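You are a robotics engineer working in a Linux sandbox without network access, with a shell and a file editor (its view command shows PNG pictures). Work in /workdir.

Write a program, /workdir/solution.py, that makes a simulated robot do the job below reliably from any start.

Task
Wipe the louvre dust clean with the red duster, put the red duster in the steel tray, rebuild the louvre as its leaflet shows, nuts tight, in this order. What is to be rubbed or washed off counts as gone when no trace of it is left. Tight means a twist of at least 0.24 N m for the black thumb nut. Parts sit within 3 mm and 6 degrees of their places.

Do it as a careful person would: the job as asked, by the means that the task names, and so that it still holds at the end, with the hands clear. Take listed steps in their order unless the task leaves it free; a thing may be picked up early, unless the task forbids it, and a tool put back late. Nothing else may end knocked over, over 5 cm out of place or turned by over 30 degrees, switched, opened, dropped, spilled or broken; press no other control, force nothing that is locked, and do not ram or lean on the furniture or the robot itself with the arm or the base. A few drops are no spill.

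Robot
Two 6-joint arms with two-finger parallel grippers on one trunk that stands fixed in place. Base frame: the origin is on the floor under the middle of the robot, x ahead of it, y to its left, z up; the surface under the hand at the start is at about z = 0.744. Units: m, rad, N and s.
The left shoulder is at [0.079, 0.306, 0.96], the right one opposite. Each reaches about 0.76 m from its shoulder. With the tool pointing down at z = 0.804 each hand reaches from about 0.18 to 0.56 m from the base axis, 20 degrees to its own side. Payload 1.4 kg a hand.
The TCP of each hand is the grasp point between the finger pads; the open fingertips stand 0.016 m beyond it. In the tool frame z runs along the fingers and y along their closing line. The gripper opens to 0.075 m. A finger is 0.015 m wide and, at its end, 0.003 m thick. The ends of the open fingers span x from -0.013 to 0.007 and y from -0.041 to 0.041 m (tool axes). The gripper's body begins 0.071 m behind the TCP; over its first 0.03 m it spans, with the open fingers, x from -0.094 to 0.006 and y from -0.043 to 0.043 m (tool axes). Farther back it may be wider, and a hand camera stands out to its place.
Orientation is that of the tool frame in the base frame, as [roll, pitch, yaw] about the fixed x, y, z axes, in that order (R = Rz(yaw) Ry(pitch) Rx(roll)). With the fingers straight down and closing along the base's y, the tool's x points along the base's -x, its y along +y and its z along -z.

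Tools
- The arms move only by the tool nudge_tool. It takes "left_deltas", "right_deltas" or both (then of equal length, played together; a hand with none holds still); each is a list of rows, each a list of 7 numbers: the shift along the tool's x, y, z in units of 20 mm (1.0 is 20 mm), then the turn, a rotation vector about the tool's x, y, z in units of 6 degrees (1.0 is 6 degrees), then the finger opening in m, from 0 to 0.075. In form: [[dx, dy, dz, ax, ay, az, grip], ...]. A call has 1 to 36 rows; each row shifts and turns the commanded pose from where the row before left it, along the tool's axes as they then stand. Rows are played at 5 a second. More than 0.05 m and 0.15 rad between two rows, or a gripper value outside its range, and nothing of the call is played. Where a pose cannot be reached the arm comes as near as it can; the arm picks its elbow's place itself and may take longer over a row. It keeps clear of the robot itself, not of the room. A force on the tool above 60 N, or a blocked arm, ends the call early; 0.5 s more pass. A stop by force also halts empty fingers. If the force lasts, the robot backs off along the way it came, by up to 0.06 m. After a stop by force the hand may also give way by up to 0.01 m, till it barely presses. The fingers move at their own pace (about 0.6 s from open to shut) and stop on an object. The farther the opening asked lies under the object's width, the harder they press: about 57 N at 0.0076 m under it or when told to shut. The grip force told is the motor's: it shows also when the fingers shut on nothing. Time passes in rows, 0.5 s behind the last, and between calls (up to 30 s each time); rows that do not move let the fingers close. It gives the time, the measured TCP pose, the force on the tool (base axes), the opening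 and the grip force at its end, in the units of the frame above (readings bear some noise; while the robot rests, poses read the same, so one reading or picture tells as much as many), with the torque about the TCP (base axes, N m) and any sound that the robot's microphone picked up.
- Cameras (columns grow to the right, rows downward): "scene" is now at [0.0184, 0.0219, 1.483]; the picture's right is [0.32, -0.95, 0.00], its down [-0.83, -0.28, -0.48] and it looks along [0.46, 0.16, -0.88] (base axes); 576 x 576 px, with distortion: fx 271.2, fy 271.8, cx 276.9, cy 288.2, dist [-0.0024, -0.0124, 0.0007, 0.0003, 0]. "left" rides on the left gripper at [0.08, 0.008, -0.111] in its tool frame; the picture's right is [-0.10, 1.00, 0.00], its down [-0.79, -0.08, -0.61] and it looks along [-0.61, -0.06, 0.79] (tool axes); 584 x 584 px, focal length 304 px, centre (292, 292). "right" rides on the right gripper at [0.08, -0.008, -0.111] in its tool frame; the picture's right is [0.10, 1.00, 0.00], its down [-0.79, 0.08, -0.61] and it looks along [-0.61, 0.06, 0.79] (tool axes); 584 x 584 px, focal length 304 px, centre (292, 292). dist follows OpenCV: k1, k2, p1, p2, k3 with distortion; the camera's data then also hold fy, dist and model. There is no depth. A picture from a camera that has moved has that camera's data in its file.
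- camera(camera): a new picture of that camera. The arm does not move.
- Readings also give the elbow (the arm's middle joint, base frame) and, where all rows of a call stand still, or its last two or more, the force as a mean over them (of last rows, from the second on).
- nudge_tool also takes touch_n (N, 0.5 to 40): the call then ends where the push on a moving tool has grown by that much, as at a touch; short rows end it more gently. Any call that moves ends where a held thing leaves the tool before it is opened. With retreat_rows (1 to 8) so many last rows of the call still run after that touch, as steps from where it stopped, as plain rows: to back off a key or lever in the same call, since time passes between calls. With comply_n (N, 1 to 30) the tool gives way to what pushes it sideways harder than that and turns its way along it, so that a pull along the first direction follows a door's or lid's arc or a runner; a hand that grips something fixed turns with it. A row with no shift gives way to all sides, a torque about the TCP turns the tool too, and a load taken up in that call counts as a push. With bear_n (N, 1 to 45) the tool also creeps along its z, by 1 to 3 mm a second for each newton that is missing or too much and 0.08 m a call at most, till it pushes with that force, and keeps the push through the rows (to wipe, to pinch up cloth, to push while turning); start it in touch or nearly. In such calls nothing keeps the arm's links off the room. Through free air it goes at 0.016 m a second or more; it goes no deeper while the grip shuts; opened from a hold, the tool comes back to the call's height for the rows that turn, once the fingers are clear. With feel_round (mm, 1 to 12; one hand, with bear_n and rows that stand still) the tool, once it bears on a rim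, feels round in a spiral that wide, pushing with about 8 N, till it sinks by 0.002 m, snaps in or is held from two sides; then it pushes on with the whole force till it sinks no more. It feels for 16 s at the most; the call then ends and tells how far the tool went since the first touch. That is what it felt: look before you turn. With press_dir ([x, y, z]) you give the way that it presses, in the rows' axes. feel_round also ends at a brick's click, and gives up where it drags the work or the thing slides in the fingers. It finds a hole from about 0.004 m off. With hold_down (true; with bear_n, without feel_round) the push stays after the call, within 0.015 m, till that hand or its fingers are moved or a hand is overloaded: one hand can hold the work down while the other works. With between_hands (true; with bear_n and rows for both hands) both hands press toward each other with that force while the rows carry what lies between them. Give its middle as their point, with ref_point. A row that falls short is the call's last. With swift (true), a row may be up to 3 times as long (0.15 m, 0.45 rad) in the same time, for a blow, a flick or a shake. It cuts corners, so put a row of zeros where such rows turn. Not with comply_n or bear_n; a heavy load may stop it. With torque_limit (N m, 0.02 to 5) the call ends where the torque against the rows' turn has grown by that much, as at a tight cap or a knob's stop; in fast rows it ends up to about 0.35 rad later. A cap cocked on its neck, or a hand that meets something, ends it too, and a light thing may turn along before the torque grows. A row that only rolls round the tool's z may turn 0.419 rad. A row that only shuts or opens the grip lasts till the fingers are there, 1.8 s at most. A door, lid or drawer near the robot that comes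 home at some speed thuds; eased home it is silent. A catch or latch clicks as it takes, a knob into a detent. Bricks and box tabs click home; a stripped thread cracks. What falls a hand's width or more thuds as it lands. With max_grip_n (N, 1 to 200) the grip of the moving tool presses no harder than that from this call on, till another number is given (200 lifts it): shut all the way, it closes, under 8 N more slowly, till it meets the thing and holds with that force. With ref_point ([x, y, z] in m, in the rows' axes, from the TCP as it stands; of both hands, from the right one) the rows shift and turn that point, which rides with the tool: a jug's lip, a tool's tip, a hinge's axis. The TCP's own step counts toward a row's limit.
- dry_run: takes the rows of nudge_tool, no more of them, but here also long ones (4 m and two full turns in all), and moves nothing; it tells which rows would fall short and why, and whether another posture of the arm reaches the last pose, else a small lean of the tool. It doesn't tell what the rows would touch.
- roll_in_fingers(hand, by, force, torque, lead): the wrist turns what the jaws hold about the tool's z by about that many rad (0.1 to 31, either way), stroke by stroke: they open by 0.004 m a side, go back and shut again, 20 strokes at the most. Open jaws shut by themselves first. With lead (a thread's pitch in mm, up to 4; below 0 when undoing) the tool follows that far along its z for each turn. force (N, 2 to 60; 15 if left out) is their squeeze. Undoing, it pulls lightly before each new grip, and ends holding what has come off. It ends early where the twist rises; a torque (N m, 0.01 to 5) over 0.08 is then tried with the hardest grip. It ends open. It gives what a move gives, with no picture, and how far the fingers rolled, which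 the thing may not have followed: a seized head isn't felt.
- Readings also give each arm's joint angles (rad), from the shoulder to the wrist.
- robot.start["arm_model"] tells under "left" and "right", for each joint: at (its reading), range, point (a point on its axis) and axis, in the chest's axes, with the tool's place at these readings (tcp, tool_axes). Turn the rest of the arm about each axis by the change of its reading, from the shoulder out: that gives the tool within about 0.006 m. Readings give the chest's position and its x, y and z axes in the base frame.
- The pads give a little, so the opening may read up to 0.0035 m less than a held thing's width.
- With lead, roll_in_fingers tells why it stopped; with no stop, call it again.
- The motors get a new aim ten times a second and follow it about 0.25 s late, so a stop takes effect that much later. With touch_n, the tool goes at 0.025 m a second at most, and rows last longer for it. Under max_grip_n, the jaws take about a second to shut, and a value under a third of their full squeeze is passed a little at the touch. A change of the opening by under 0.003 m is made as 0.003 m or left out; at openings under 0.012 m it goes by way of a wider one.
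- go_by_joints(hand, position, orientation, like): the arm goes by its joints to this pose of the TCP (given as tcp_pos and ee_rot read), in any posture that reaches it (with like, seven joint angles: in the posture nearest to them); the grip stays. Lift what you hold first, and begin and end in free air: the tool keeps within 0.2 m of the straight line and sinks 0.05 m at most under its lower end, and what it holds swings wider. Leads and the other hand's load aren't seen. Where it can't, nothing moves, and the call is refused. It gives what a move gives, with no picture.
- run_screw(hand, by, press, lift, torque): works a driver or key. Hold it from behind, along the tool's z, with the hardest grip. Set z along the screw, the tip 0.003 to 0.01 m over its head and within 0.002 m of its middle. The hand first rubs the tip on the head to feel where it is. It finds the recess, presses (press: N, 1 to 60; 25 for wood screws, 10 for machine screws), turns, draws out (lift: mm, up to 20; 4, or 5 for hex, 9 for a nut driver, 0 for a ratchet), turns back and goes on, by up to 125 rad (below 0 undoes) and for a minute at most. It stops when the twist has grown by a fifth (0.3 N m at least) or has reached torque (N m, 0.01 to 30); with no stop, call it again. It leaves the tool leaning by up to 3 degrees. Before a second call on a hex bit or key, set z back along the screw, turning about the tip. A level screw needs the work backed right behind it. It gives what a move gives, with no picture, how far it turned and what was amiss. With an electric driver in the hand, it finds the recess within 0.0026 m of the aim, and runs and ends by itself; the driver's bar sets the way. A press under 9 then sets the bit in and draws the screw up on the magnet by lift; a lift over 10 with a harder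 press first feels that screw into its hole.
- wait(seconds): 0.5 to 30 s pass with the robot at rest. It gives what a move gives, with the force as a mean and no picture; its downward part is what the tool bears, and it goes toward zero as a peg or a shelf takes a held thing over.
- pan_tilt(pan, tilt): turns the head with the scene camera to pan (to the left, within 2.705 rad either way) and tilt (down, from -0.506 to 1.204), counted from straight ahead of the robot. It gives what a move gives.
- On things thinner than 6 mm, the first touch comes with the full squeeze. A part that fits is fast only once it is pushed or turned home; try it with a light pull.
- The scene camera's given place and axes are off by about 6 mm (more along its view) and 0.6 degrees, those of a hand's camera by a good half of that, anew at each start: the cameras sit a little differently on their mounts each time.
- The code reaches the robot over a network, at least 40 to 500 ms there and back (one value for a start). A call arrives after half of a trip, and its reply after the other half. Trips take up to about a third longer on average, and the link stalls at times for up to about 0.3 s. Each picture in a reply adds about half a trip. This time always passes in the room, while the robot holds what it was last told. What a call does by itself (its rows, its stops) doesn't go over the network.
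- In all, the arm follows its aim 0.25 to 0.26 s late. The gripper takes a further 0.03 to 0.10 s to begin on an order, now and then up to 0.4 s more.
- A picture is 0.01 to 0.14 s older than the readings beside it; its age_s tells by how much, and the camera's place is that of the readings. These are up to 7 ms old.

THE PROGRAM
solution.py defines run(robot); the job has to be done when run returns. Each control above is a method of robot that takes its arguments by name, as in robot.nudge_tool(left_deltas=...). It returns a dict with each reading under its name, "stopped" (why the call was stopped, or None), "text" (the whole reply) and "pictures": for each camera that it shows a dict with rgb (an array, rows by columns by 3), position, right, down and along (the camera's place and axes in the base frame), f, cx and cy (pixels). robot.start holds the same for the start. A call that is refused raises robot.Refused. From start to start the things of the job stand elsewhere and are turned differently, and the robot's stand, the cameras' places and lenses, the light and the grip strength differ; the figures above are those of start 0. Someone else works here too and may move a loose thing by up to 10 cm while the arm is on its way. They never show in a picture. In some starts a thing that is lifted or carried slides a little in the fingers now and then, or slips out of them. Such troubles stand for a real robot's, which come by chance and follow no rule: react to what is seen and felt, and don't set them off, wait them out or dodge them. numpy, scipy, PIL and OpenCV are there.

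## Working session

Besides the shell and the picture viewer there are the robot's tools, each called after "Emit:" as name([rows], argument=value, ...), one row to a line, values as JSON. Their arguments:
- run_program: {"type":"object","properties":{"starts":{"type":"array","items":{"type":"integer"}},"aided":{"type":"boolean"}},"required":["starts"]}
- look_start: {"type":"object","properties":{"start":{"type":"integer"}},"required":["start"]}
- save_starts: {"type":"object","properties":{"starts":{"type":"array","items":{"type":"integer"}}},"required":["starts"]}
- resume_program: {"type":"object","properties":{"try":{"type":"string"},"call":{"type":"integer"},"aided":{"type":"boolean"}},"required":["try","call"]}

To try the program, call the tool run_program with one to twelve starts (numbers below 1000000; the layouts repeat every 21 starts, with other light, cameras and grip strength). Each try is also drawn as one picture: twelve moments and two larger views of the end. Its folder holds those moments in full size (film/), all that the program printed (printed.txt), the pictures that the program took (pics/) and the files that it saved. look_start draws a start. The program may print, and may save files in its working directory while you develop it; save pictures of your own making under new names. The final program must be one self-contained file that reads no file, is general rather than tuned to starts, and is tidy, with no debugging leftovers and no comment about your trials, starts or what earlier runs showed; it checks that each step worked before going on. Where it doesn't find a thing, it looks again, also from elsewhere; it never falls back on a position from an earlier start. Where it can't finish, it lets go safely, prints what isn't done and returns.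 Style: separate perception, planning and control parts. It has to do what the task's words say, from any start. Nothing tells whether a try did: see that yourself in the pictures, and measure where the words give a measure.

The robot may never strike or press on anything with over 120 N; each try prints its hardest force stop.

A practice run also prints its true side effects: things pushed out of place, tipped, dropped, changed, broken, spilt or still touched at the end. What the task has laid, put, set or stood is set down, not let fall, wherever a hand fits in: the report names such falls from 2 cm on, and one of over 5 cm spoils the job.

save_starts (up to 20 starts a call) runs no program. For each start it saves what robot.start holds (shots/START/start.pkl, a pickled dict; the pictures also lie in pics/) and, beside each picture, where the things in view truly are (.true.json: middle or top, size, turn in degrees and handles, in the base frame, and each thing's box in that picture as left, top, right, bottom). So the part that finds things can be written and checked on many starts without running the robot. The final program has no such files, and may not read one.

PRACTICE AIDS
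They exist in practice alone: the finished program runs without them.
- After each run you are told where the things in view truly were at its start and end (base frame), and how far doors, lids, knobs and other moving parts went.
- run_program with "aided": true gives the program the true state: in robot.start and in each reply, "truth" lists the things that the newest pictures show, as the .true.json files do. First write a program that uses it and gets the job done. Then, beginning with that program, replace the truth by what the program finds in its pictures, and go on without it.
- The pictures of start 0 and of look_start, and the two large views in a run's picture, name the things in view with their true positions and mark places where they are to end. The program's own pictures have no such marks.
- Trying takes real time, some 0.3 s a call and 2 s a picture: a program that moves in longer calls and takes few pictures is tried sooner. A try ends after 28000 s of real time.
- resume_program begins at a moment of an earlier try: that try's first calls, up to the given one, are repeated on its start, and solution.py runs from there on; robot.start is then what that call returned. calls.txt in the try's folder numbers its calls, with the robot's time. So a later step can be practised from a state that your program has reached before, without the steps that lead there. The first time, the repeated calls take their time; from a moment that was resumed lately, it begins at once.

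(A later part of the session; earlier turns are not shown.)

Emit:
run_program(starts=[164,117], aided=true)

```text
start 164: the program ran to its end; ended at 110 s after 56 calls; force stops 0; side effects: dusting cloth is still touched; picture: runs/056_start164/film.png
truly, at the start (base frame, m): red duster middle [0.592, -0.354, 0.757], its own corners [[0.519, -0.312, 0.756], [0.553, -0.388, 0.745], [0.583, -0.448, 0.755], [0.682, -0.345, 0.749]], 43% lying open; louvre dust middle [0.563, -0.055, 0.781], turned -91.0 degrees; steel tray top [0.464, -0.513, 0.748], turned -127.0 degrees; washed vane middle [0.426, 0.269, 0.765], turned -102.0 degrees; washed vane middle [0.42, 0.243, 0.765], turned -102.0 degrees; washed vane middle [0.415, 0.218, 0.765], turned -102.0 degrees; washed vane middle [0.41, 0.192, 0.765], turned -102.0 degrees; washed vane middle [0.404, 0.167, 0.765], turned -102.0 degrees; washed vane middle [0.418, -0.277, 0.765], turned -84.0 degrees; washed vane middle [0.42, -0.303, 0.765], turned -84.0 degrees; washed vane middle [0.423, -0.329, 0.765], turned -84.0 degrees; washed vane middle [0.426, -0.355, 0.765], turned -84.0 degrees; tie bar middle [0.615, -0.13, 0.752], turned -91.0 degrees; trim strip middle [0.474, 0.405, 0.759], turned -1.0 degrees; trim strip middle [0.474, 0.345, 0.759], turned -1.0 degrees; black thumb nut middle [0.417, 0.015, 0.751], turned 46.0 degrees
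truly, at the end (base frame, m): red duster middle [0.559, -0.05, 0.882], its own corners [[0.514, -0.049, 0.798], [0.503, -0.07, 0.854], [0.597, -0.054, 0.827], [0.58, -0.006, 0.827]], 20% lying open; steel tray top [0.464, -0.513, 0.748], turned -127.0 degrees; washed vane middle [0.426, 0.269, 0.765], turned -102.0 degrees; washed vane middle [0.42, 0.243, 0.765], turned -102.0 degrees; washed vane middle [0.415, 0.218, 0.765], turned -102.0 degrees; washed vane middle [0.41, 0.192, 0.765], turned -102.0 degrees; washed vane middle [0.404, 0.167, 0.765], turned -102.0 degrees; washed vane middle [0.418, -0.277, 0.765], turned -84.0 degrees; washed vane middle [0.42, -0.303, 0.765], turned -84.0 degrees; tie bar middle [0.615, -0.13, 0.752], turned -91.0 degrees; trim strip middle [0.474, 0.405, 0.759], turned -1.0 degrees; trim strip middle [0.474, 0.345, 0.759], turned -1.0 degrees; black thumb nut middle [0.417, 0.015, 0.751], turned 46.0 degrees; black thumb nut middle [0.653, 0.211, 0.751], turned -153.0 degrees; black thumb nut middle [0.668, 0.134, 0.751], turned -37.0 degrees; black thumb nut middle [0.527, 0.494, 0.751], turned -127.0 degrees

start 117: the program ran to its end; ended at 202 s after 94 calls; force stops 0; side effects: dusting cloth is still touched; picture: runs/056_start117/film.png
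truly, at the start (base frame, m): red duster middle [0.709, -0.142, 0.751], its own corners [[0.623, -0.098, 0.769], [0.692, -0.176, 0.74], [0.661, -0.212, 0.736], [0.731, -0.139, 0.736]], 27% lying open; louvre dust middle [0.599, 0.079, 0.772], turned -79.0 degrees; steel tray top [0.547, -0.408, 0.739], turned -88.0 degrees; washed vane middle [0.419, 0.367, 0.756], turned -91.0 degrees; washed vane middle [0.419, 0.341, 0.756], turned -91.0 degrees; washed vane middle [0.418, 0.315, 0.756], turned -91.0 degrees; washed vane middle [0.418, 0.289, 0.756], turned -91.0 degrees; washed vane middle [0.418, 0.263, 0.756], turned -91.0 degrees; washed vane middle [0.474, -0.19, 0.756], turned -73.0 degrees; washed vane middle [0.482, -0.215, 0.756], turned -73.0 degrees; washed vane middle [0.489, -0.24, 0.756], turned -73.0 degrees; washed vane middle [0.497, -0.265, 0.756], turned -73.0 degrees; tie bar middle [0.68, 0.174, 0.743], turned 116.0 degrees; trim strip middle [0.434, 0.521, 0.75], turned 9.0 degrees; trim strip middle [0.444, 0.462, 0.75], turned 9.0 degrees; black thumb nut middle [0.472, 0.021, 0.741], turned 100.0 degrees
truly, at the end (base frame, m): red duster middle [0.555, 0.096, 0.825], its own corners [[0.519, 0.056, 0.741], [0.564, 0.051, 0.886], [0.549, 0.059, 0.846], [0.553, 0.129, 0.778]], 19% lying open; washed vane middle [0.419, 0.367, 0.756], turned -91.0 degrees; washed vane middle [0.419, 0.341, 0.756], turned -91.0 degrees; washed vane middle [0.418, 0.315, 0.756], turned -91.0 degrees; washed vane middle [0.418, 0.289, 0.756], turned -91.0 degrees; washed vane middle [0.418, 0.263, 0.756], turned -91.0 degrees; washed vane middle [0.474, -0.19, 0.756], turned -73.0 degrees; washed vane middle [0.482, -0.215, 0.756], turned -73.0 degrees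; washed vane middle [0.489, -0.24, 0.756], turned -73.0 degrees; washed vane middle [0.497, -0.265, 0.756], turned -73.0 degrees; tie bar middle [0.68, 0.174, 0.743], turned 116.0 degrees; trim strip middle [0.434, 0.521, 0.75], turned 9.0 degrees; trim strip middle [0.444, 0.462, 0.75], turned 9.0 degrees; black thumb nut middle [0.472, 0.021, 0.741], turned 100.0 degrees; black thumb nut middle [0.47, 0.59, 0.741], turned -45.0 degrees; black thumb nut middle [0.431, 0.1, 0.741], turned -25.0 degrees
```

```bash
cd /workdir; for s in 164 117; do echo == $s; grep -E "XX|TROUBLE|STOPPED" runs/056_start$s/log.txt | sed -E 's/np\.(float64|True_|False_)//g' | cut -c1-200 | head -26; done
```

```text
== 164
[40] XX 0.005 0 mine True [((1.0), False), ((0.9), True), ((1.0), False), ((0.3), False), ((1.0), True)]
[56] XX 0.005 1 mine False [((1.0), False), ((0.8), False), ((1.0), False), ((0.3), False), ((1.0), False)]
== 117
[62] XX 0.005 0 mine True [((1.0), True), ((1.0), True), ((1.0), True), ((0.7), True), ((1.0), True)]
[78] XX 0.005 1 mine True [((1.0), True), ((0.9), False), ((1.0), True), ((0.7), True), ((1.0), False)]
[94] XX 0.005 2 mine False [((1.0), False), ((0.9), False), ((1.0), False), ((0.7), False), ((1.0), False)]
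```

```bash
cd /workdir && tail -4 runs/056_start164/log.txt | cut -c1-200; cat src/40_calibration.py
```

```text
AttributeError: Can't get local object '_wipe.<locals>.<lambda>'

[56] PRINT N[0]}.pkl','wb') as f: _Pk(f,2).dump((obj,robot.truth))
                                  


# ======================================================================================================
# Perception: where the hands truly are
# ======================================================================================================


class Calibration:
    """Turns one arm's readings into true poses, as learnt from its camera's views of the frame.

    The unknowns are the pose of the arm's root, the joints' offsets, their sag under the arm's weight
    and the camera's seat. What they leave unexplained in the latest view is applied near that view.
    """

    USUAL = np.r_[np.zeros(12), np.array([0, 0.04, 0.03, 0.5, 1.4, 0]) * DEG, np.zeros(6)]
    DOUBT = np.r_[np.array([1.2, 1.2, 1.8]) * DEG, np.array([15, 15, 12]) * MM, np.array([0.01, 1, 1, 3, 3, 3]) * DEG,
                  np.array([0.01, 0.06, 0.08, 0.5, 0.8, 0.01]) * DEG, np.full(3, 0.1 * DEG), np.full(3, 0.3 * MM)]
    PLAY = spread(0.13, 0.5)
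    NEARBY = 0.6

    def __init__(self, kinematics, base, mount):
        self.kinematics, self.mount = kinematics, mount
        self.root, self.from_root = base @ pose(kinematics.root), pose(-kinematics.root)
        self.values, self.covariance = self.USUAL.copy(), np.diag(self.DOUBT ** 2)
        self.views = []
        self.latest, self.rest = np.zeros(6), np.zeros(6)

    def bend(self, q, values):
        return values[..., 6:12] + values[..., 12:18] * self.kinematics.weight_torques(q)

    def base(self, values):
        return self.root @ twist(values[..., :6]) @ self.from_root

    def modelled(self, q, values):
        return self.base(values) @ self.kinematics.forward(q + self.bend(q, values)) @ self.seat(values)

    def seat(self, values):
        return self.mount @ twist(values[..., 18:])

    def leftover(self, q):
        """The unexplained part of the latest view as a motion in tool axes, fading with distance from it."""
        seat = self.seat(self.values)
        share = np.exp(-(norm(q - self.latest) / self.NEARBY) ** 2)
        return seat @ twist(np.multiply.outer(share, self.rest)) @ inv(seat)

    def tool(self, q):
        return self.modelled(q, self.values) @ inv(self.seat(self.values)) @ self.leftover(q)

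    def camera(self, q):
        return self.tool(q) @ self.seat(self.values)

    def rough_joints(self, tool):
        """The readings at which the tool has this pose, to about a millimetre."""
        q = self.kinematics.inverse(inv(self.base(self.values)) @ tool)
        return q - self.bend(q, self.values)

    def joints(self, tool):
        q = self.rough_joints(tool)
        for _ in range(2):
            q = self.kinematics.inverse(inv(self.base(self.values)) @ tool @ inv(self.leftover(q))) - self.bend(q, self.values)
        return q

    def slopes(self, q):
        """The camera's modelled poses, and their motions for a change in each unknown."""
        cameras = self.modelled(q[:, None], self.values + np.vstack([0 * self.DOUBT, np.diag(self.DOUBT * 1e-3)]))
        return cameras[:, 0], np.swapaxes(untwist(inv(cameras[:, :1]) @ cameras[:, 1:]), 1, 2) / (self.DOUBT * 1e-3)

    def doubt(self, q):
        slopes = self.slopes(q[None])[1][0]
        return slopes @ self.covariance @ slopes.T + self.PLAY

    def learn(self, q, camera, information):
        information = np.linalg.solve(np.eye(6) + information @ self.PLAY, information)
        self.views = self.views[:10] + self.views[10:][-70:] + [(q, camera, information)]
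        joints, cameras, informations = (np.array(column) for column in zip(*self.views))
        for _ in range(4 if len(self.views) < 6 else 2):
            modelled, slopes = self.slopes(joints)
            misses = untwist(inv(modelled) @ cameras)
            surprise = np.einsum("ni,nij,nj->n", misses, informations, misses)
            trust = 1 / (1 + surprise / max(20, 3 * np.median(surprise))) if len(self.views) > 5 else np.ones(len(joints))
            weighted = np.einsum("n,nia,nij->naj", trust, slopes, informations)
            self.covariance = np.linalg.inv(np.einsum("naj,njb->ab", weighted, slopes) + np.diag(self.DOUBT ** -2.0))
            pull = np.einsum("naj,nj->a", weighted, misses) - (self.values - self.USUAL) / self.DOUBT ** 2
            self.values = self.values + self.covariance @ pull
        self.latest, self.rest = q, untwist(inv(self.modelled(q, self.values)) @ camera)


def camera_mount(picture, tool, opening):
    """The camera's true pose in tool axes, from the outline of the open fingers in its picture."""
    picture.camera = inv(tool) @ picture.told
    fit = Fit(picture, Hand.finger_shape(opening), pose(), spread(0.25, 3.2), picture.camera)
    return inv(fit.place) @ picture.camera if fit.share > 0.5 else picture.camera
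```

```bash
cd /workdir && python dev/build.py log.py job.py && wc solution.py; df -h /workdir | tail -1
```

```text
  3037  18122 163484 solution.py
/dev/vda        252G   23G   59G  28% /
```

Emit:
run_program(starts=[177,178,179,180,182,183,184,185,186,187,189,190], aided=true)

```text
start 177: the program ran to its end; ended at 1412 s after 734 calls; force stops 0; side effects: none; picture: runs/057_start177/film.png
truly, at the start (base frame, m): red duster middle [0.606, 0.012, 0.757], its own corners [[0.584, 0.103, 0.739], [0.574, -0.017, 0.739], [0.664, -0.044, 0.74], [0.635, 0.027, 0.739]], 31% lying open; louvre dust middle [0.462, 0.335, 0.775], turned -84.0 degrees; steel tray top [0.361, -0.128, 0.742], turned -76.0 degrees; washed vane middle [0.257, 0.634, 0.759], turned -94.0 degrees; washed vane middle [0.255, 0.608, 0.759], turned -94.0 degrees; washed vane middle [0.253, 0.582, 0.759], turned -94.0 degrees; washed vane middle [0.251, 0.556, 0.759], turned -94.0 degrees; washed vane middle [0.249, 0.53, 0.759], turned -94.0 degrees; washed vane middle [0.317, 0.079, 0.759], turned -86.0 degrees; washed vane middle [0.319, 0.053, 0.759], turned -86.0 degrees; washed vane middle [0.321, 0.027, 0.759], turned -86.0 degrees; washed vane middle [0.323, 0.001, 0.759], turned -86.0 degrees; tie bar middle [0.563, 0.328, 0.746], turned -102.0 degrees; trim strip middle [0.361, 0.817, 0.753], turned -3.0 degrees; trim strip middle [0.358, 0.757, 0.753], turned -3.0 degrees; black thumb nut middle [0.359, 0.221, 0.745], turned 28.0 degrees
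truly, at the end (base frame, m): red duster middle [0.346, -0.124, 0.764], its own corners [[0.38, -0.061, 0.743], [0.279, -0.103, 0.743], [0.317, -0.105, 0.743], [0.393, -0.137, 0.743]], 26% lying open; steel tray top [0.361, -0.128, 0.742], turned -76.0 degrees; washed vane middle [0.322, 0.405, 0.761], turned -84.0 degrees; washed vane middle [0.318, 0.432, 0.761], turned -84.0 degrees; washed vane middle [0.325, 0.377, 0.761], turned -84.0 degrees; washed vane middle [0.327, 0.349, 0.761], turned -84.0 degrees; washed vane middle [0.33, 0.321, 0.761], turned -84.0 degrees; washed vane middle [0.333, 0.293, 0.761], turned -84.0 degrees; washed vane middle [0.336, 0.265, 0.761], turned -84.0 degrees; washed vane middle [0.339, 0.237, 0.761], turned -84.0 degrees; washed vane middle [0.342, 0.21, 0.761], turned -84.0 degrees; tie bar middle [0.329, 0.322, 0.775], turned 96.0 degrees; trim strip middle [0.243, 0.311, 0.777], turned 96.0 degrees; trim strip middle [0.417, 0.331, 0.777], turned 96.0 degrees; black thumb nut middle [0.401, 0.477, 0.787], turned 10.0 degrees; black thumb nut middle [0.432, 0.183, 0.787], turned -165.0 degrees

start 178: the program ran to its end; ended at 1901 s after 916 calls; force stops 0; side effects: none; picture: runs/057_start178/film.png
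truly, at the start (base frame, m): red duster middle [0.515, -0.155, 0.756], its own corners [[0.454, -0.097, 0.754], [0.47, -0.179, 0.744], [0.487, -0.244, 0.754], [0.605, -0.165, 0.747]], 43% lying open; louvre dust middle [0.554, 0.144, 0.779], turned -104.0 degrees; steel tray top [0.344, -0.277, 0.747], turned -90.0 degrees; washed vane middle [0.455, 0.492, 0.764], turned -99.0 degrees; washed vane middle [0.452, 0.467, 0.764], turned -99.0 degrees; washed vane middle [0.448, 0.441, 0.764], turned -99.0 degrees; washed vane middle [0.444, 0.415, 0.764], turned -99.0 degrees; washed vane middle [0.44, 0.39, 0.764], turned -99.0 degrees; washed vane middle [0.364, -0.058, 0.764], turned -102.0 degrees; washed vane middle [0.359, -0.083, 0.764], turned -102.0 degrees; washed vane middle [0.353, -0.109, 0.764], turned -102.0 degrees; washed vane middle [0.348, -0.134, 0.764], turned -102.0 degrees; tie bar middle [0.657, 0.202, 0.751], turned -103.0 degrees; trim strip middle [0.59, 0.633, 0.758], turned -11.0 degrees; trim strip middle [0.579, 0.574, 0.758], turned -11.0 degrees; black thumb nut middle [0.443, 0.192, 0.749], turned 83.0 degrees
truly, at the end (base frame, m): red duster middle [0.34, -0.281, 0.762], its own corners [[0.29, -0.211, 0.77], [0.292, -0.254, 0.748], [0.328, -0.284, 0.748], [0.391, -0.235, 0.748]], 30% lying open; steel tray top [0.344, -0.277, 0.747], turned -90.0 degrees; washed vane middle [0.452, 0.284, 0.766], turned -104.0 degrees; washed vane middle [0.446, 0.257, 0.766], turned -104.0 degrees; washed vane middle [0.439, 0.23, 0.766], turned -104.0 degrees; washed vane middle [0.432, 0.203, 0.766], turned -104.0 degrees; washed vane middle [0.426, 0.176, 0.766], turned -104.0 degrees; washed vane middle [0.419, 0.149, 0.766], turned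 -104.0 degrees; washed vane middle [0.412, 0.122, 0.766], turned -104.0 degrees; washed vane middle [0.406, 0.095, 0.766], turned -104.0 degrees; washed vane middle [0.399, 0.067, 0.766], turned -104.0 degrees; tie bar middle [0.425, 0.176, 0.78], turned 76.0 degrees; trim strip middle [0.341, 0.197, 0.782], turned -104.0 degrees; trim strip middle [0.51, 0.156, 0.782], turned -104.0 degrees; black thumb nut middle [0.474, 0.011, 0.791], turned 38.0 degrees; black thumb nut middle [0.304, 0.054, 0.791], turned -123.0 degrees

start 179: the program ran to its end; ended at 1612 s after 780 calls; force stops 0; side effects: none; picture: runs/057_start179/film.png
truly, at the start (base frame, m): red duster middle [0.577, -0.028, 0.764], its own corners [[0.589, 0.031, 0.754], [0.53, 0.031, 0.746], [0.564, -0.08, 0.747], [0.64, 0.017, 0.749]], 27% lying open; louvre dust middle [0.521, 0.237, 0.782], turned -95.0 degrees; steel tray top [0.318, -0.22, 0.749], turned -91.0 degrees; washed vane middle [0.406, 0.577, 0.766], turned -93.0 degrees; washed vane middle [0.405, 0.551, 0.766], turned -93.0 degrees; washed vane middle [0.404, 0.525, 0.766], turned -93.0 degrees; washed vane middle [0.402, 0.499, 0.766], turned -93.0 degrees; washed vane middle [0.401, 0.473, 0.766], turned -93.0 degrees; washed vane middle [0.322, 0.018, 0.766], turned -93.0 degrees; washed vane middle [0.321, -0.008, 0.766], turned -93.0 degrees; washed vane middle [0.32, -0.034, 0.766], turned -93.0 degrees; washed vane middle [0.318, -0.059, 0.766], turned -93.0 degrees; tie bar middle [0.656, 0.35, 0.753], turned 81.0 degrees; trim strip middle [0.474, 0.682, 0.76], turned -5.0 degrees; trim strip middle [0.469, 0.622, 0.76], turned -5.0 degrees; black thumb nut middle [0.379, 0.261, 0.752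], turned 121.0 degrees
truly, at the end (base frame, m): red duster middle [0.308, -0.215, 0.764], its own corners [[0.316, -0.156, 0.799], [0.307, -0.207, 0.75], [0.342, -0.213, 0.75], [0.354, -0.201, 0.765]], 23% lying open; steel tray top [0.318, -0.22, 0.749], turned -91.0 degrees; washed vane middle [0.395, 0.332, 0.768], turned -95.0 degrees; washed vane middle [0.397, 0.36, 0.768], turned -95.0 degrees; washed vane middle [0.394, 0.304, 0.768], turned -95.0 degrees; washed vane middle [0.391, 0.276, 0.768], turned -95.0 degrees; washed vane middle [0.389, 0.248, 0.768], turned -95.0 degrees; washed vane middle [0.387, 0.22, 0.768], turned -95.0 degrees; washed vane middle [0.384, 0.192, 0.768], turned -95.0 degrees; washed vane middle [0.382, 0.165, 0.768], turned -95.0 degrees; washed vane middle [0.38, 0.136, 0.768], turned -95.0 degrees; tie bar middle [0.387, 0.249, 0.782], turned -95.0 degrees; trim strip middle [0.476, 0.24, 0.784], turned -95.0 degrees; trim strip middle [0.301, 0.254, 0.784], turned -95.0 degrees; black thumb nut middle [0.487, 0.388, 0.794], turned 135.0 degrees; black thumb nut middle [0.313, 0.403, 0.794], turned 112.0 degrees

start 180: the program ran to its end; ended at 2126 s after 980 calls; force stops 0; side effects: none; picture: runs/057_start180/film.png
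truly, at the start (base frame, m): red duster middle [0.709, -0.143, 0.751], its own corners [[0.623, -0.098, 0.769], [0.692, -0.176, 0.74], [0.661, -0.212, 0.736], [0.731, -0.139, 0.736]], 27% lying open; louvre dust middle [0.599, 0.078, 0.772], turned -79.0 degrees; steel tray top [0.547, -0.408, 0.739], turned -88.0 degrees; washed vane middle [0.419, 0.366, 0.756], turned -91.0 degrees; washed vane middle [0.419, 0.34, 0.756], turned -91.0 degrees; washed vane middle [0.419, 0.314, 0.756], turned -91.0 degrees; washed vane middle [0.418, 0.288, 0.756], turned -91.0 degrees; washed vane middle [0.418, 0.262, 0.756], turned -91.0 degrees; washed vane middle [0.474, -0.19, 0.756], turned -73.0 degrees; washed vane middle [0.482, -0.215, 0.756], turned -73.0 degrees; washed vane middle [0.489, -0.24, 0.756], turned -73.0 degrees; washed vane middle [0.496, -0.265, 0.756], turned -73.0 degrees; tie bar middle [0.681, 0.174, 0.743], turned 116.0 degrees; trim strip middle [0.434, 0.521, 0.75], turned 9.0 degrees; trim strip middle [0.444, 0.462, 0.75], turned 9.0 degrees; black thumb nut middle [0.472, 0.02, 0.741], turned 100.0 degrees
truly, at the end (base frame, m): red duster middle [0.57, -0.414, 0.751], its own corners [[0.481, -0.368, 0.749], [0.529, -0.455, 0.74], [0.522, -0.432, 0.74], [0.596, -0.352, 0.743]], 30% lying open; steel tray top [0.547, -0.408, 0.739], turned -88.0 degrees; washed vane middle [0.447, 0.162, 0.758], turned -79.0 degrees; washed vane middle [0.452, 0.135, 0.758], turned -79.0 degrees; washed vane middle [0.458, 0.107, 0.758], turned -79.0 degrees; washed vane middle [0.464, 0.08, 0.758], turned -79.0 degrees; washed vane middle [0.469, 0.053, 0.758], turned -79.0 degrees; washed vane middle [0.473, 0.025, 0.758], turned -79.0 degrees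; washed vane middle [0.478, -0.003, 0.758], turned -79.0 degrees; washed vane middle [0.484, -0.03, 0.758], turned -79.0 degrees; washed vane middle [0.491, -0.057, 0.758], turned -79.0 degrees; tie bar middle [0.468, 0.053, 0.772], turned 101.0 degrees; trim strip middle [0.383, 0.034, 0.774], turned -79.0 degrees; trim strip middle [0.554, 0.068, 0.774], turned -79.0 degrees; black thumb nut middle [0.583, -0.076, 0.783], turned 128.0 degrees; black thumb nut middle [0.353, 0.18, 0.783], turned -88.0 degrees

start 182: the program ran to its end; ended at 1533 s after 776 calls; force stops 0; side effects: none; picture: runs/057_start182/film.png
truly, at the start (base frame, m): red duster middle [0.599, 0.096, 0.765], its own corners [[0.571, 0.127, 0.748], [0.526, 0.045, 0.747], [0.642, 0.025, 0.747], [0.65, 0.137, 0.748]], 32% lying open; louvre dust middle [0.508, 0.348, 0.783], turned -86.0 degrees; steel tray top [0.389, -0.114, 0.75], turned -72.0 degrees; washed vane middle [0.303, 0.661, 0.767], turned -83.0 degrees; washed vane middle [0.306, 0.635, 0.767], turned -83.0 degrees; washed vane middle [0.309, 0.609, 0.767], turned -83.0 degrees; washed vane middle [0.312, 0.584, 0.767], turned -83.0 degrees; washed vane middle [0.315, 0.558, 0.767], turned -83.0 degrees; washed vane middle [0.352, 0.096, 0.767], turned -87.0 degrees; washed vane middle [0.353, 0.07, 0.767], turned -87.0 degrees; washed vane middle [0.354, 0.044, 0.767], turned -87.0 degrees; washed vane middle [0.356, 0.018, 0.767], turned -87.0 degrees; tie bar middle [0.569, 0.301, 0.754], turned -89.0 degrees; trim strip middle [0.395, 0.781, 0.761], turned 4.0 degrees; trim strip middle [0.399, 0.721, 0.761], turned 4.0 degrees; black thumb nut middle [0.366, 0.421, 0.753], turned -70.0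 degrees
truly, at the end (base frame, m): red duster middle [0.397, -0.102, 0.765], its own corners [[0.359, -0.08, 0.751], [0.366, -0.088, 0.751], [0.425, -0.107, 0.754], [0.463, -0.135, 0.761]], 23% lying open; steel tray top [0.389, -0.114, 0.75], turned -72.0 degrees; washed vane middle [0.371, 0.422, 0.769], turned -86.0 degrees; washed vane middle [0.369, 0.451, 0.769], turned -86.0 degrees; washed vane middle [0.373, 0.395, 0.769], turned -86.0 degrees; washed vane middle [0.374, 0.367, 0.769], turned -86.0 degrees; washed vane middle [0.376, 0.339, 0.769], turned -86.0 degrees; washed vane middle [0.377, 0.311, 0.769], turned -86.0 degrees; washed vane middle [0.381, 0.283, 0.769], turned -86.0 degrees; washed vane middle [0.381, 0.255, 0.769], turned -86.0 degrees; washed vane middle [0.382, 0.227, 0.769], turned -86.0 degrees; tie bar middle [0.375, 0.338, 0.783], turned -86.0 degrees; trim strip middle [0.464, 0.346, 0.785], turned 94.0 degrees; trim strip middle [0.288, 0.334, 0.785], turned 94.0 degrees; black thumb nut middle [0.473, 0.197, 0.795], turned -107.0 degrees; black thumb nut middle [0.299, 0.185, 0.795], turned 17.0 degrees

start 183: the program ran to its end; ended at 1798 s after 899 calls; force stops 0; side effects: none; picture: runs/057_start183/film.png
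truly, at the start (base frame, m): red duster middle [0.576, -0.249, 0.751], its own corners [[0.498, -0.22, 0.75], [0.544, -0.289, 0.739], [0.586, -0.342, 0.749], [0.663, -0.223, 0.743]], 43% lying open; louvre dust middle [0.493, 0.041, 0.775], turned -81.0 degrees; steel tray top [0.495, -0.445, 0.742], turned -98.0 degrees; washed vane middle [0.289, 0.339, 0.759], turned -83.0 degrees; washed vane middle [0.292, 0.313, 0.759], turned -83.0 degrees; washed vane middle [0.295, 0.287, 0.759], turned -83.0 degrees; washed vane middle [0.299, 0.261, 0.759], turned -83.0 degrees; washed vane middle [0.302, 0.235, 0.759], turned -83.0 degrees; washed vane middle [0.372, -0.216, 0.759], turned -87.0 degrees; washed vane middle [0.373, -0.242, 0.759], turned -87.0 degrees; washed vane middle [0.375, -0.267, 0.759], turned -87.0 degrees; washed vane middle [0.376, -0.293, 0.759], turned -87.0 degrees; tie bar middle [0.602, 0.007, 0.746], turned -87.0 degrees; trim strip middle [0.339, 0.461, 0.753], turned 9.0 degrees; trim strip middle [0.349, 0.402, 0.753], turned 9.0 degrees; black thumb nut middle [0.446, 0.553, 0.745], turned 157.0 degrees
truly, at the end (base frame, m): red duster middle [0.49, -0.436, 0.758], its own corners [[0.455, -0.416, 0.748], [0.417, -0.43, 0.743], [0.506, -0.418, 0.743], [0.574, -0.467, 0.752]], 26% lying open; steel tray top [0.495, -0.445, 0.742], turned -98.0 degrees; washed vane middle [0.344, 0.129, 0.761], turned -81.0 degrees; washed vane middle [0.349, 0.101, 0.761], turned -81.0 degrees; washed vane middle [0.353, 0.074, 0.761], turned -81.0 degrees; washed vane middle [0.358, 0.046, 0.761], turned -81.0 degrees; washed vane middle [0.363, 0.019, 0.761], turned -80.0 degrees; washed vane middle [0.365, -0.009, 0.761], turned -81.0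 degrees; washed vane middle [0.372, -0.036, 0.761], turned -80.0 degrees; washed vane middle [0.376, -0.064, 0.761], turned -80.0 degrees; washed vane middle [0.381, -0.091, 0.761], turned -81.0 degrees; tie bar middle [0.361, 0.019, 0.775], turned -81.0 degrees; trim strip middle [0.275, 0.003, 0.777], turned -81.0 degrees; trim strip middle [0.448, 0.032, 0.777], turned -81.0 degrees; black thumb nut middle [0.251, 0.15, 0.787], turned 97.0 degrees; black thumb nut middle [0.3, -0.142, 0.787], turned 11.0 degrees

start 184: the program ran to its end; ended at 1813 s after 831 calls; force stops 0; side effects: none; picture: runs/057_start184/film.png
truly, at the start (base frame, m): red duster middle [0.573, -0.163, 0.747], its own corners [[0.571, -0.092, 0.749], [0.545, -0.074, 0.739], [0.567, -0.151, 0.734], [0.64, -0.246, 0.734]], 33% lying open; louvre dust middle [0.51, 0.211, 0.77], turned -93.0 degrees; steel tray top [0.421, -0.268, 0.737], turned -85.0 degrees; washed vane middle [0.402, 0.545, 0.754], turned -89.0 degrees; washed vane middle [0.403, 0.519, 0.754], turned -89.0 degrees; washed vane middle [0.403, 0.493, 0.754], turned -89.0 degrees; washed vane middle [0.404, 0.467, 0.754], turned -89.0 degrees; washed vane middle [0.405, 0.441, 0.754], turned -89.0 degrees; washed vane middle [0.339, -0.008, 0.754], turned -92.0 degrees; washed vane middle [0.337, -0.034, 0.754], turned -92.0 degrees; washed vane middle [0.336, -0.06, 0.754], turned -92.0 degrees; washed vane middle [0.335, -0.086, 0.754], turned -92.0 degrees; tie bar middle [0.629, 0.16, 0.741], turned 86.0 degrees; trim strip middle [0.446, 0.694, 0.748], turned 5.0 degrees; trim strip middle [0.451, 0.634, 0.748], turned 5.0 degrees; black thumb nut middle [0.632, 0.388, 0.74],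 turned 86.0 degrees
truly, at the end (base frame, m): red duster middle [0.441, -0.279, 0.754], its own corners [[0.439, -0.224, 0.744], [0.453, -0.216, 0.738], [0.413, -0.287, 0.738], [0.414, -0.335, 0.742]], 22% lying open; steel tray top [0.421, -0.268, 0.737], turned -85.0 degrees; washed vane middle [0.385, 0.331, 0.756], turned -93.0 degrees; washed vane middle [0.384, 0.303, 0.756], turned -93.0 degrees; washed vane middle [0.381, 0.276, 0.756], turned -93.0 degrees; washed vane middle [0.379, 0.248, 0.756], turned -93.0 degrees; washed vane middle [0.378, 0.219, 0.756], turned -93.0 degrees; washed vane middle [0.376, 0.192, 0.756], turned -93.0 degrees; washed vane middle [0.375, 0.163, 0.756], turned -93.0 degrees; washed vane middle [0.373, 0.135, 0.756], turned -93.0 degrees; washed vane middle [0.372, 0.108, 0.756], turned -93.0 degrees; tie bar middle [0.377, 0.22, 0.77], turned 87.0 degrees; trim strip middle [0.29, 0.224, 0.772], turned -93.0 degrees; trim strip middle [0.466, 0.214, 0.772], turned -93.0 degrees; black thumb nut middle [0.282, 0.077, 0.782], turned -17.0 degrees; black thumb nut middle [0.474, 0.362, 0.782], turned 77.0 degrees

start 185: the program ran to its end; ended at 1601 s after 812 calls; force stops 0; side effects: none; picture: runs/057_start185/film.png
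truly, at the start (base frame, m): red duster middle [0.592, -0.354, 0.757], its own corners [[0.52, -0.311, 0.756], [0.553, -0.388, 0.745], [0.584, -0.448, 0.755], [0.682, -0.345, 0.749]], 43% lying open; louvre dust middle [0.563, -0.054, 0.781], turned -91.0 degrees; steel tray top [0.464, -0.512, 0.748], turned -127.0 degrees; washed vane middle [0.426, 0.269, 0.765], turned -102.0 degrees; washed vane middle [0.42, 0.243, 0.765], turned -102.0 degrees; washed vane middle [0.415, 0.218, 0.765], turned -102.0 degrees; washed vane middle [0.409, 0.192, 0.765], turned -102.0 degrees; washed vane middle [0.404, 0.167, 0.765], turned -102.0 degrees; washed vane middle [0.418, -0.277, 0.765], turned -84.0 degrees; washed vane middle [0.421, -0.303, 0.765], turned -84.0 degrees; washed vane middle [0.423, -0.329, 0.765], turned -84.0 degrees; washed vane middle [0.426, -0.354, 0.765], turned -84.0 degrees; tie bar middle [0.615, -0.129, 0.752], turned -91.0 degrees; trim strip middle [0.474, 0.405, 0.759], turned -1.0 degrees; trim strip middle [0.473, 0.345, 0.759], turned -1.0 degrees; black thumb nut middle [0.417, 0.015, 0.751], turned 46.0 degrees
truly, at the end (base frame, m): red duster middle [0.465, -0.507, 0.762], its own corners [[0.445, -0.419, 0.75], [0.408, -0.51, 0.749], [0.433, -0.552, 0.754], [0.547, -0.498, 0.753]], 35% lying open; steel tray top [0.464, -0.512, 0.748], turned -127.0 degrees; washed vane middle [0.433, 0.06, 0.767], turned -91.0 degrees; washed vane middle [0.432, 0.032, 0.767], turned -91.0 degrees; washed vane middle [0.431, 0.004, 0.767], turned -91.0 degrees; washed vane middle [0.431, -0.024, 0.767], turned -91.0 degrees; washed vane middle [0.431, -0.052, 0.767], turned -91.0 degrees; washed vane middle [0.43, -0.08, 0.767], turned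 -91.0 degrees; washed vane middle [0.43, -0.108, 0.767], turned -91.0 degrees; washed vane middle [0.429, -0.136, 0.767], turned -91.0 degrees; washed vane middle [0.427, -0.164, 0.767], turned -91.0 degrees; tie bar middle [0.43, -0.053, 0.781], turned -91.0 degrees; trim strip middle [0.343, -0.051, 0.783], turned -91.0 degrees; trim strip middle [0.519, -0.053, 0.783], turned -91.0 degrees; black thumb nut middle [0.515, -0.202, 0.793], turned 3.0 degrees; black thumb nut middle [0.346, 0.098, 0.793], turned 173.0 degrees

start 186: the program ran to its end; ended at 1574 s after 791 calls; force stops 0; side effects: none; picture: runs/057_start186/film.png
truly, at the start (base frame, m): red duster middle [0.616, -0.228, 0.756], its own corners [[0.695, -0.256, 0.748], [0.601, -0.295, 0.745], [0.63, -0.303, 0.746], [0.685, -0.233, 0.751]], 33% lying open; louvre dust middle [0.468, 0.055, 0.781], turned -79.0 degrees; steel tray top [0.516, -0.437, 0.748], turned -85.0 degrees; washed vane middle [0.307, 0.353, 0.765], turned -74.0 degrees; washed vane middle [0.315, 0.328, 0.765], turned -74.0 degrees; washed vane middle [0.322, 0.303, 0.765], turned -74.0 degrees; washed vane middle [0.329, 0.278, 0.765], turned -74.0 degrees; washed vane middle [0.336, 0.253, 0.765], turned -74.0 degrees; washed vane middle [0.36, -0.208, 0.765], turned -79.0 degrees; washed vane middle [0.365, -0.233, 0.765], turned -79.0 degrees; washed vane middle [0.37, -0.259, 0.765], turned -79.0 degrees; washed vane middle [0.375, -0.284, 0.765], turned -79.0 degrees; tie bar middle [0.56, 0.04, 0.752], turned 119.0 degrees; trim strip middle [0.323, 0.518, 0.759], turned 23.0 degrees; trim strip middle [0.346, 0.462, 0.759], turned 23.0 degrees; black thumb nut middle [0.295, 0.048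, 0.751], turned 170.0 degrees
truly, at the end (base frame, m): red duster middle [0.508, -0.439, 0.762], its own corners [[0.566, -0.455, 0.752], [0.463, -0.444, 0.749], [0.521, -0.503, 0.749], [0.591, -0.461, 0.749]], 25% lying open; steel tray top [0.516, -0.437, 0.748], turned -85.0 degrees; washed vane middle [0.314, 0.138, 0.767], turned -79.0 degrees; washed vane middle [0.322, 0.111, 0.767], turned -79.0 degrees; washed vane middle [0.328, 0.083, 0.767], turned -79.0 degrees; washed vane middle [0.333, 0.056, 0.767], turned -79.0 degrees; washed vane middle [0.338, 0.029, 0.767], turned -79.0 degrees; washed vane middle [0.343, 0.001, 0.767], turned -79.0 degrees; washed vane middle [0.349, -0.026, 0.767], turned -79.0 degrees; washed vane middle [0.354, -0.054, 0.767], turned -79.0 degrees; washed vane middle [0.36, -0.082, 0.767], turned -79.0 degrees; tie bar middle [0.337, 0.028, 0.781], turned 101.0 degrees; trim strip middle [0.252, 0.01, 0.783], turned -79.0 degrees; trim strip middle [0.424, 0.045, 0.783], turned -79.0 degrees; black thumb nut middle [0.223, 0.156, 0.793], turned 139.0 degrees; black thumb nut middle [0.394, 0.191, 0.793], turned -19.0 degrees

start 187: the program ran to its end; ended at 1433 s after 754 calls; force stops 0; side effects: none; picture: runs/057_start187/film.png
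truly, at the start (base frame, m): red duster middle [0.576, 0.027, 0.745], its own corners [[0.504, 0.051, 0.736], [0.484, -0.009, 0.733], [0.534, -0.027, 0.732], [0.598, 0.059, 0.732]], 35% lying open; louvre dust middle [0.476, 0.282, 0.767], turned -87.0 degrees; steel tray top [0.402, -0.204, 0.735], turned -95.0 degrees; washed vane middle [0.302, 0.601, 0.752], turned -87.0 degrees; washed vane middle [0.304, 0.575, 0.752], turned -87.0 degrees; washed vane middle [0.305, 0.549, 0.752], turned -87.0 degrees; washed vane middle [0.306, 0.523, 0.752], turned -87.0 degrees; washed vane middle [0.307, 0.497, 0.752], turned -87.0 degrees; washed vane middle [0.309, 0.042, 0.752], turned -94.0 degrees; washed vane middle [0.307, 0.016, 0.752], turned -94.0 degrees; washed vane middle [0.305, -0.01, 0.752], turned -94.0 degrees; washed vane middle [0.303, -0.035, 0.752], turned -94.0 degrees; tie bar middle [0.555, 0.228, 0.739], turned -92.0 degrees; trim strip middle [0.433, 0.754, 0.746], turned 15.0 degrees; trim strip middle [0.449, 0.696, 0.746], turned 15.0 degrees; black thumb nut middle [0.495, 0.559, 0.737], turned -74.0 degrees
truly, at the end (base frame, m): red duster middle [0.406, -0.204, 0.749], its own corners [[0.349, -0.143, 0.736], [0.332, -0.191, 0.736], [0.398, -0.188, 0.736], [0.485, -0.185, 0.743]], 28% lying open; steel tray top [0.402, -0.204, 0.735], turned -95.0 degrees; washed vane middle [0.338, 0.388, 0.754], turned -87.0 degrees; washed vane middle [0.339, 0.36, 0.754], turned -87.0 degrees; washed vane middle [0.341, 0.332, 0.754], turned -87.0 degrees; washed vane middle [0.342, 0.304, 0.754], turned -87.0 degrees; washed vane middle [0.343, 0.276, 0.754], turned -87.0 degrees; washed vane middle [0.345, 0.248, 0.754], turned -87.0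 degrees; washed vane middle [0.346, 0.22, 0.754], turned -87.0 degrees; washed vane middle [0.348, 0.192, 0.754], turned -87.0 degrees; washed vane middle [0.349, 0.164, 0.754], turned -87.0 degrees; tie bar middle [0.342, 0.277, 0.768], turned -87.0 degrees; trim strip middle [0.256, 0.271, 0.77], turned -87.0 degrees; trim strip middle [0.43, 0.279, 0.77], turned -88.0 degrees; black thumb nut middle [0.248, 0.419, 0.779], turned -43.0 degrees; black thumb nut middle [0.437, 0.132, 0.779], turned -171.0 degrees

start 189: the program ran to its end; ended at 1624 s after 830 calls; force stops 0; side effects: none; picture: runs/057_start189/film.png
truly, at the start (base frame, m): red duster middle [0.542, -0.106, 0.755], its own corners [[0.494, 0.003, 0.748], [0.482, -0.106, 0.744], [0.627, -0.159, 0.745], [0.552, -0.115, 0.749]], 45% lying open; louvre dust middle [0.522, 0.227, 0.78], turned -97.0 degrees; steel tray top [0.347, -0.193, 0.748], turned -98.0 degrees; washed vane middle [0.418, 0.567, 0.765], turned -102.0 degrees; washed vane middle [0.413, 0.541, 0.765], turned -102.0 degrees; washed vane middle [0.408, 0.516, 0.765], turned -102.0 degrees; washed vane middle [0.402, 0.49, 0.765], turned -102.0 degrees; washed vane middle [0.397, 0.465, 0.765], turned -102.0 degrees; washed vane middle [0.319, 0.019, 0.765], turned -104.0 degrees; washed vane middle [0.313, -0.006, 0.765], turned -104.0 degrees; washed vane middle [0.307, -0.032, 0.765], turned -104.0 degrees; washed vane middle [0.3, -0.057, 0.765], turned -104.0 degrees; tie bar middle [0.592, 0.211, 0.752], turned -95.0 degrees; trim strip middle [0.558, 0.709, 0.759], turned 4.0 degrees; trim strip middle [0.562, 0.649, 0.759], turned 4.0 degrees; black thumb nut middle [0.422, 0.317,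 0.75], turned 9.0 degrees
truly, at the end (base frame, m): red duster middle [0.358, -0.183, 0.764], its own corners [[0.396, -0.178, 0.757], [0.303, -0.142, 0.75], [0.354, -0.252, 0.749], [0.418, -0.226, 0.748]], 23% lying open; steel tray top [0.347, -0.193, 0.748], turned -98.0 degrees; washed vane middle [0.404, 0.354, 0.767], turned -97.0 degrees; washed vane middle [0.401, 0.326, 0.767], turned -97.0 degrees; washed vane middle [0.398, 0.298, 0.767], turned -97.0 degrees; washed vane middle [0.394, 0.271, 0.767], turned -97.0 degrees; washed vane middle [0.391, 0.243, 0.767], turned -97.0 degrees; washed vane middle [0.388, 0.215, 0.767], turned -97.0 degrees; washed vane middle [0.385, 0.187, 0.767], turned -97.0 degrees; washed vane middle [0.381, 0.159, 0.767], turned -97.0 degrees; washed vane middle [0.378, 0.132, 0.767], turned -97.0 degrees; tie bar middle [0.39, 0.244, 0.781], turned -97.0 degrees; trim strip middle [0.303, 0.252, 0.783], turned -97.0 degrees; trim strip middle [0.477, 0.232, 0.783], turned -96.0 degrees; black thumb nut middle [0.495, 0.38, 0.792], turned 10.0 degrees; black thumb nut middle [0.321, 0.4, 0.792], turned 94.0 degrees

start 190: the program ran to its end; ended at 1781 s after 907 calls; force stops 0; side effects: none; picture: runs/057_start190/film.png
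truly, at the start (base frame, m): red duster middle [0.685, 0.097, 0.742], its own corners [[0.643, 0.042, 0.739], [0.676, 0.103, 0.766], [0.673, 0.021, 0.742], [0.683, 0.042, 0.735]], 32% lying open; louvre dust middle [0.542, 0.354, 0.768], turned -79.0 degrees; steel tray top [0.553, -0.125, 0.735], turned -79.0 degrees; washed vane middle [0.331, 0.639, 0.752], turned -81.0 degrees; washed vane middle [0.335, 0.613, 0.752], turned -81.0 degrees; washed vane middle [0.339, 0.588, 0.752], turned -81.0 degrees; washed vane middle [0.343, 0.562, 0.752], turned -81.0 degrees; washed vane middle [0.348, 0.536, 0.752], turned -81.0 degrees; washed vane middle [0.422, 0.084, 0.752], turned -78.0 degrees; washed vane middle [0.427, 0.059, 0.752], turned -78.0 degrees; washed vane middle [0.433, 0.034, 0.752], turned -78.0 degrees; washed vane middle [0.438, 0.008, 0.752], turned -78.0 degrees; tie bar middle [0.609, 0.365, 0.739], turned -82.0 degrees; trim strip middle [0.436, 0.828, 0.746], turned 28.0 degrees; trim strip middle [0.464, 0.775, 0.746], turned 28.0 degrees; black thumb nut middle [0.4, 0.3, 0.738], turned -63.0 degrees
truly, at the end (base frame, m): red duster middle [0.552, -0.116, 0.746], its own corners [[0.514, -0.162, 0.741], [0.551, -0.115, 0.76], [0.537, -0.187, 0.753], [0.547, -0.162, 0.74]], 29% lying open; steel tray top [0.553, -0.125, 0.735], turned -79.0 degrees; washed vane middle [0.39, 0.438, 0.754], turned -79.0 degrees; washed vane middle [0.395, 0.41, 0.754], turned -79.0 degrees; washed vane middle [0.402, 0.383, 0.754], turned -79.0 degrees; washed vane middle [0.407, 0.355, 0.754], turned -79.0 degrees; washed vane middle [0.413, 0.329, 0.754], turned -79.0 degrees; washed vane middle [0.418, 0.301, 0.754], turned -79.0 degrees; washed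 vane middle [0.424, 0.274, 0.754], turned -79.0 degrees; washed vane middle [0.429, 0.246, 0.754], turned -79.0 degrees; washed vane middle [0.433, 0.218, 0.754], turned -79.0 degrees; tie bar middle [0.411, 0.329, 0.768], turned -79.0 degrees; trim strip middle [0.327, 0.31, 0.77], turned 101.0 degrees; trim strip middle [0.498, 0.344, 0.77], turned -79.0 degrees; black thumb nut middle [0.527, 0.2, 0.78], turned -80.0 degrees; black thumb nut middle [0.469, 0.49, 0.78], turned -177.0 degrees
```

```bash
cd /workdir; ./sm 057 | sed -E 's/ (v[1-9]|parts|tray|reach|off|opening|finish)@[0-9]+//g' | cut -c1-700; grep -c TRUEDUST runs/057*/log.txt | tr '\n' ' '
```

```text
057_start177 bar@303 s1@341 s2@371 n1@423 n2@499 n3@571 <578 !fingers did not get nut> <586 HUNT nut [188.3 198.3 -23.3> n4@659 <734 END t 1411.9 real 2090 left> 

057_start178 bar@371 <378 MOVED bar [225 83] by [8 -1> s1@427 s2@461 <488 !strip nogo> <529 HUNT strip [-87.5 0 6 90 ] (> <529 !strip unseen> <541 HUNT strip [-87.5 0 6 90 ] (> n1@575 n2@679 n3@765 n4@839 <916 END t 1900.6 real 2588 left> 

057_start179 bar@319 s1@356 s2@390 n1@426 n2@516 <524 !fingers did not get nut> <532 HUNT nut [190 188.1 -24 15.1> n3@635 n4@706 <780 END t 1611.8 real 2276 left> 

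057_start180 <18 drag right [208.7 -240.8 -22> <31 drag right [177.6 -245.8 -21> <59 ROUTE GAP 2.0> <76 !duster does not lie inside> bar@397 s1@437 <484 HUNT strip [87.5 0 6 90 ] (a> s2@484 n1@519 n2@618 <674 !nut nogo> n3@769 <805 HUNT nut [-87.5 148.5 19 0 ]> n4@852 <868 held UNSEEN fit 19/35/44 [0> <906 !nut nogo> <980 END t 2125.7 real 3202 left> 

057_start182 bar@331 s1@367 s2@398 n1@432 n2@505 n3@596 <601 !nut is not where it was see> <607 HUNT nut [-99.5 394.4 -23 0> n4@700 <776 END t 1532.9 real 2211 left> 

057_start183 bar@327 <350 !tie bar nogo> s1@410 s2@439 n1@473 n2@556 <638 !nut nogo> n3@723 <731 !fingers did not get nut> <739 HUNT nut [173.3 512.5 -24.7> n4@820 <899 END t 1798.3 real 2515 left> 

057_start184 bar@341 <349 MOVED bar [260 -42] by [6 -> <384 HUNT tie bar [0 0 8 90] (arr> <384 !tie bar unseen> <396 HUNT tie bar [0 0 8 90] (arr> s1@434 s2@470 <505 !strip nogo> n1@539 n2@610 n3@679 n4@753 <831 END t 1813.1 real 2550 left> 

057_start185 <79 !nohand nut> bar@340 s1@379 <418 HUNT strip [87.5 0 6 90 ] (a> s2@418 n1@448 <455 HUNT nut [-51.7 -131.6 -22.9> n2@533 n3@609 <617 !fingers did not get nut> <625 HUNT nut [220.1 268.6 -22.2> n4@704 <812 END t 1601.1 real 2349 left> 

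057_start186 bar@336 s1@373 s2@401 n1@430 n2@504 <510 !nut is not where it was see> <516 HUNT nut [187.2 -264.9 -22.7> n3@627 <708 REFUSED go_by_joints it foun> n4@712 <790 END t 1574.1 real 2467 left> 

057_start187 bar@334 s1@370 s2@403 n1@438 n2@513 n3@585 n4@669 <754 END t 1433.0 real 2203 left> 

057_start189 <136 !vane nogo> bar@341 s1@376 s2@411 n1@453 n2@535 n3@621 n4@703 <737 !nut nogo> <830 END t 1624.3 real 2249 left> 

057_start190 bar@337 <382 HUNT tie bar [0 0 8 90] (arr> <382 !tie bar unseen> <394 HUNT tie bar [0 0 8 90] (arr> s1@437 s2@482 <522 !strip nogo> n1@603 n2@676 n3@752 n4@830 <907 END t 1781.0 real 2707 left> 

runs/057_start177/log.txt:0 runs/057_start178/log.txt:0 runs/057_start179/log.txt:0 runs/057_start180/log.txt:0 runs/057_start182/log.txt:0 runs/057_start183/log.txt:0 runs/057_start184/log.txt:0 runs/057_start185/log.txt:0 runs/057_start186/log.txt:0 runs/057_start187/log.txt:0 runs/057_start189/log.txt:0 runs/057_start190/log.txt:0 
```

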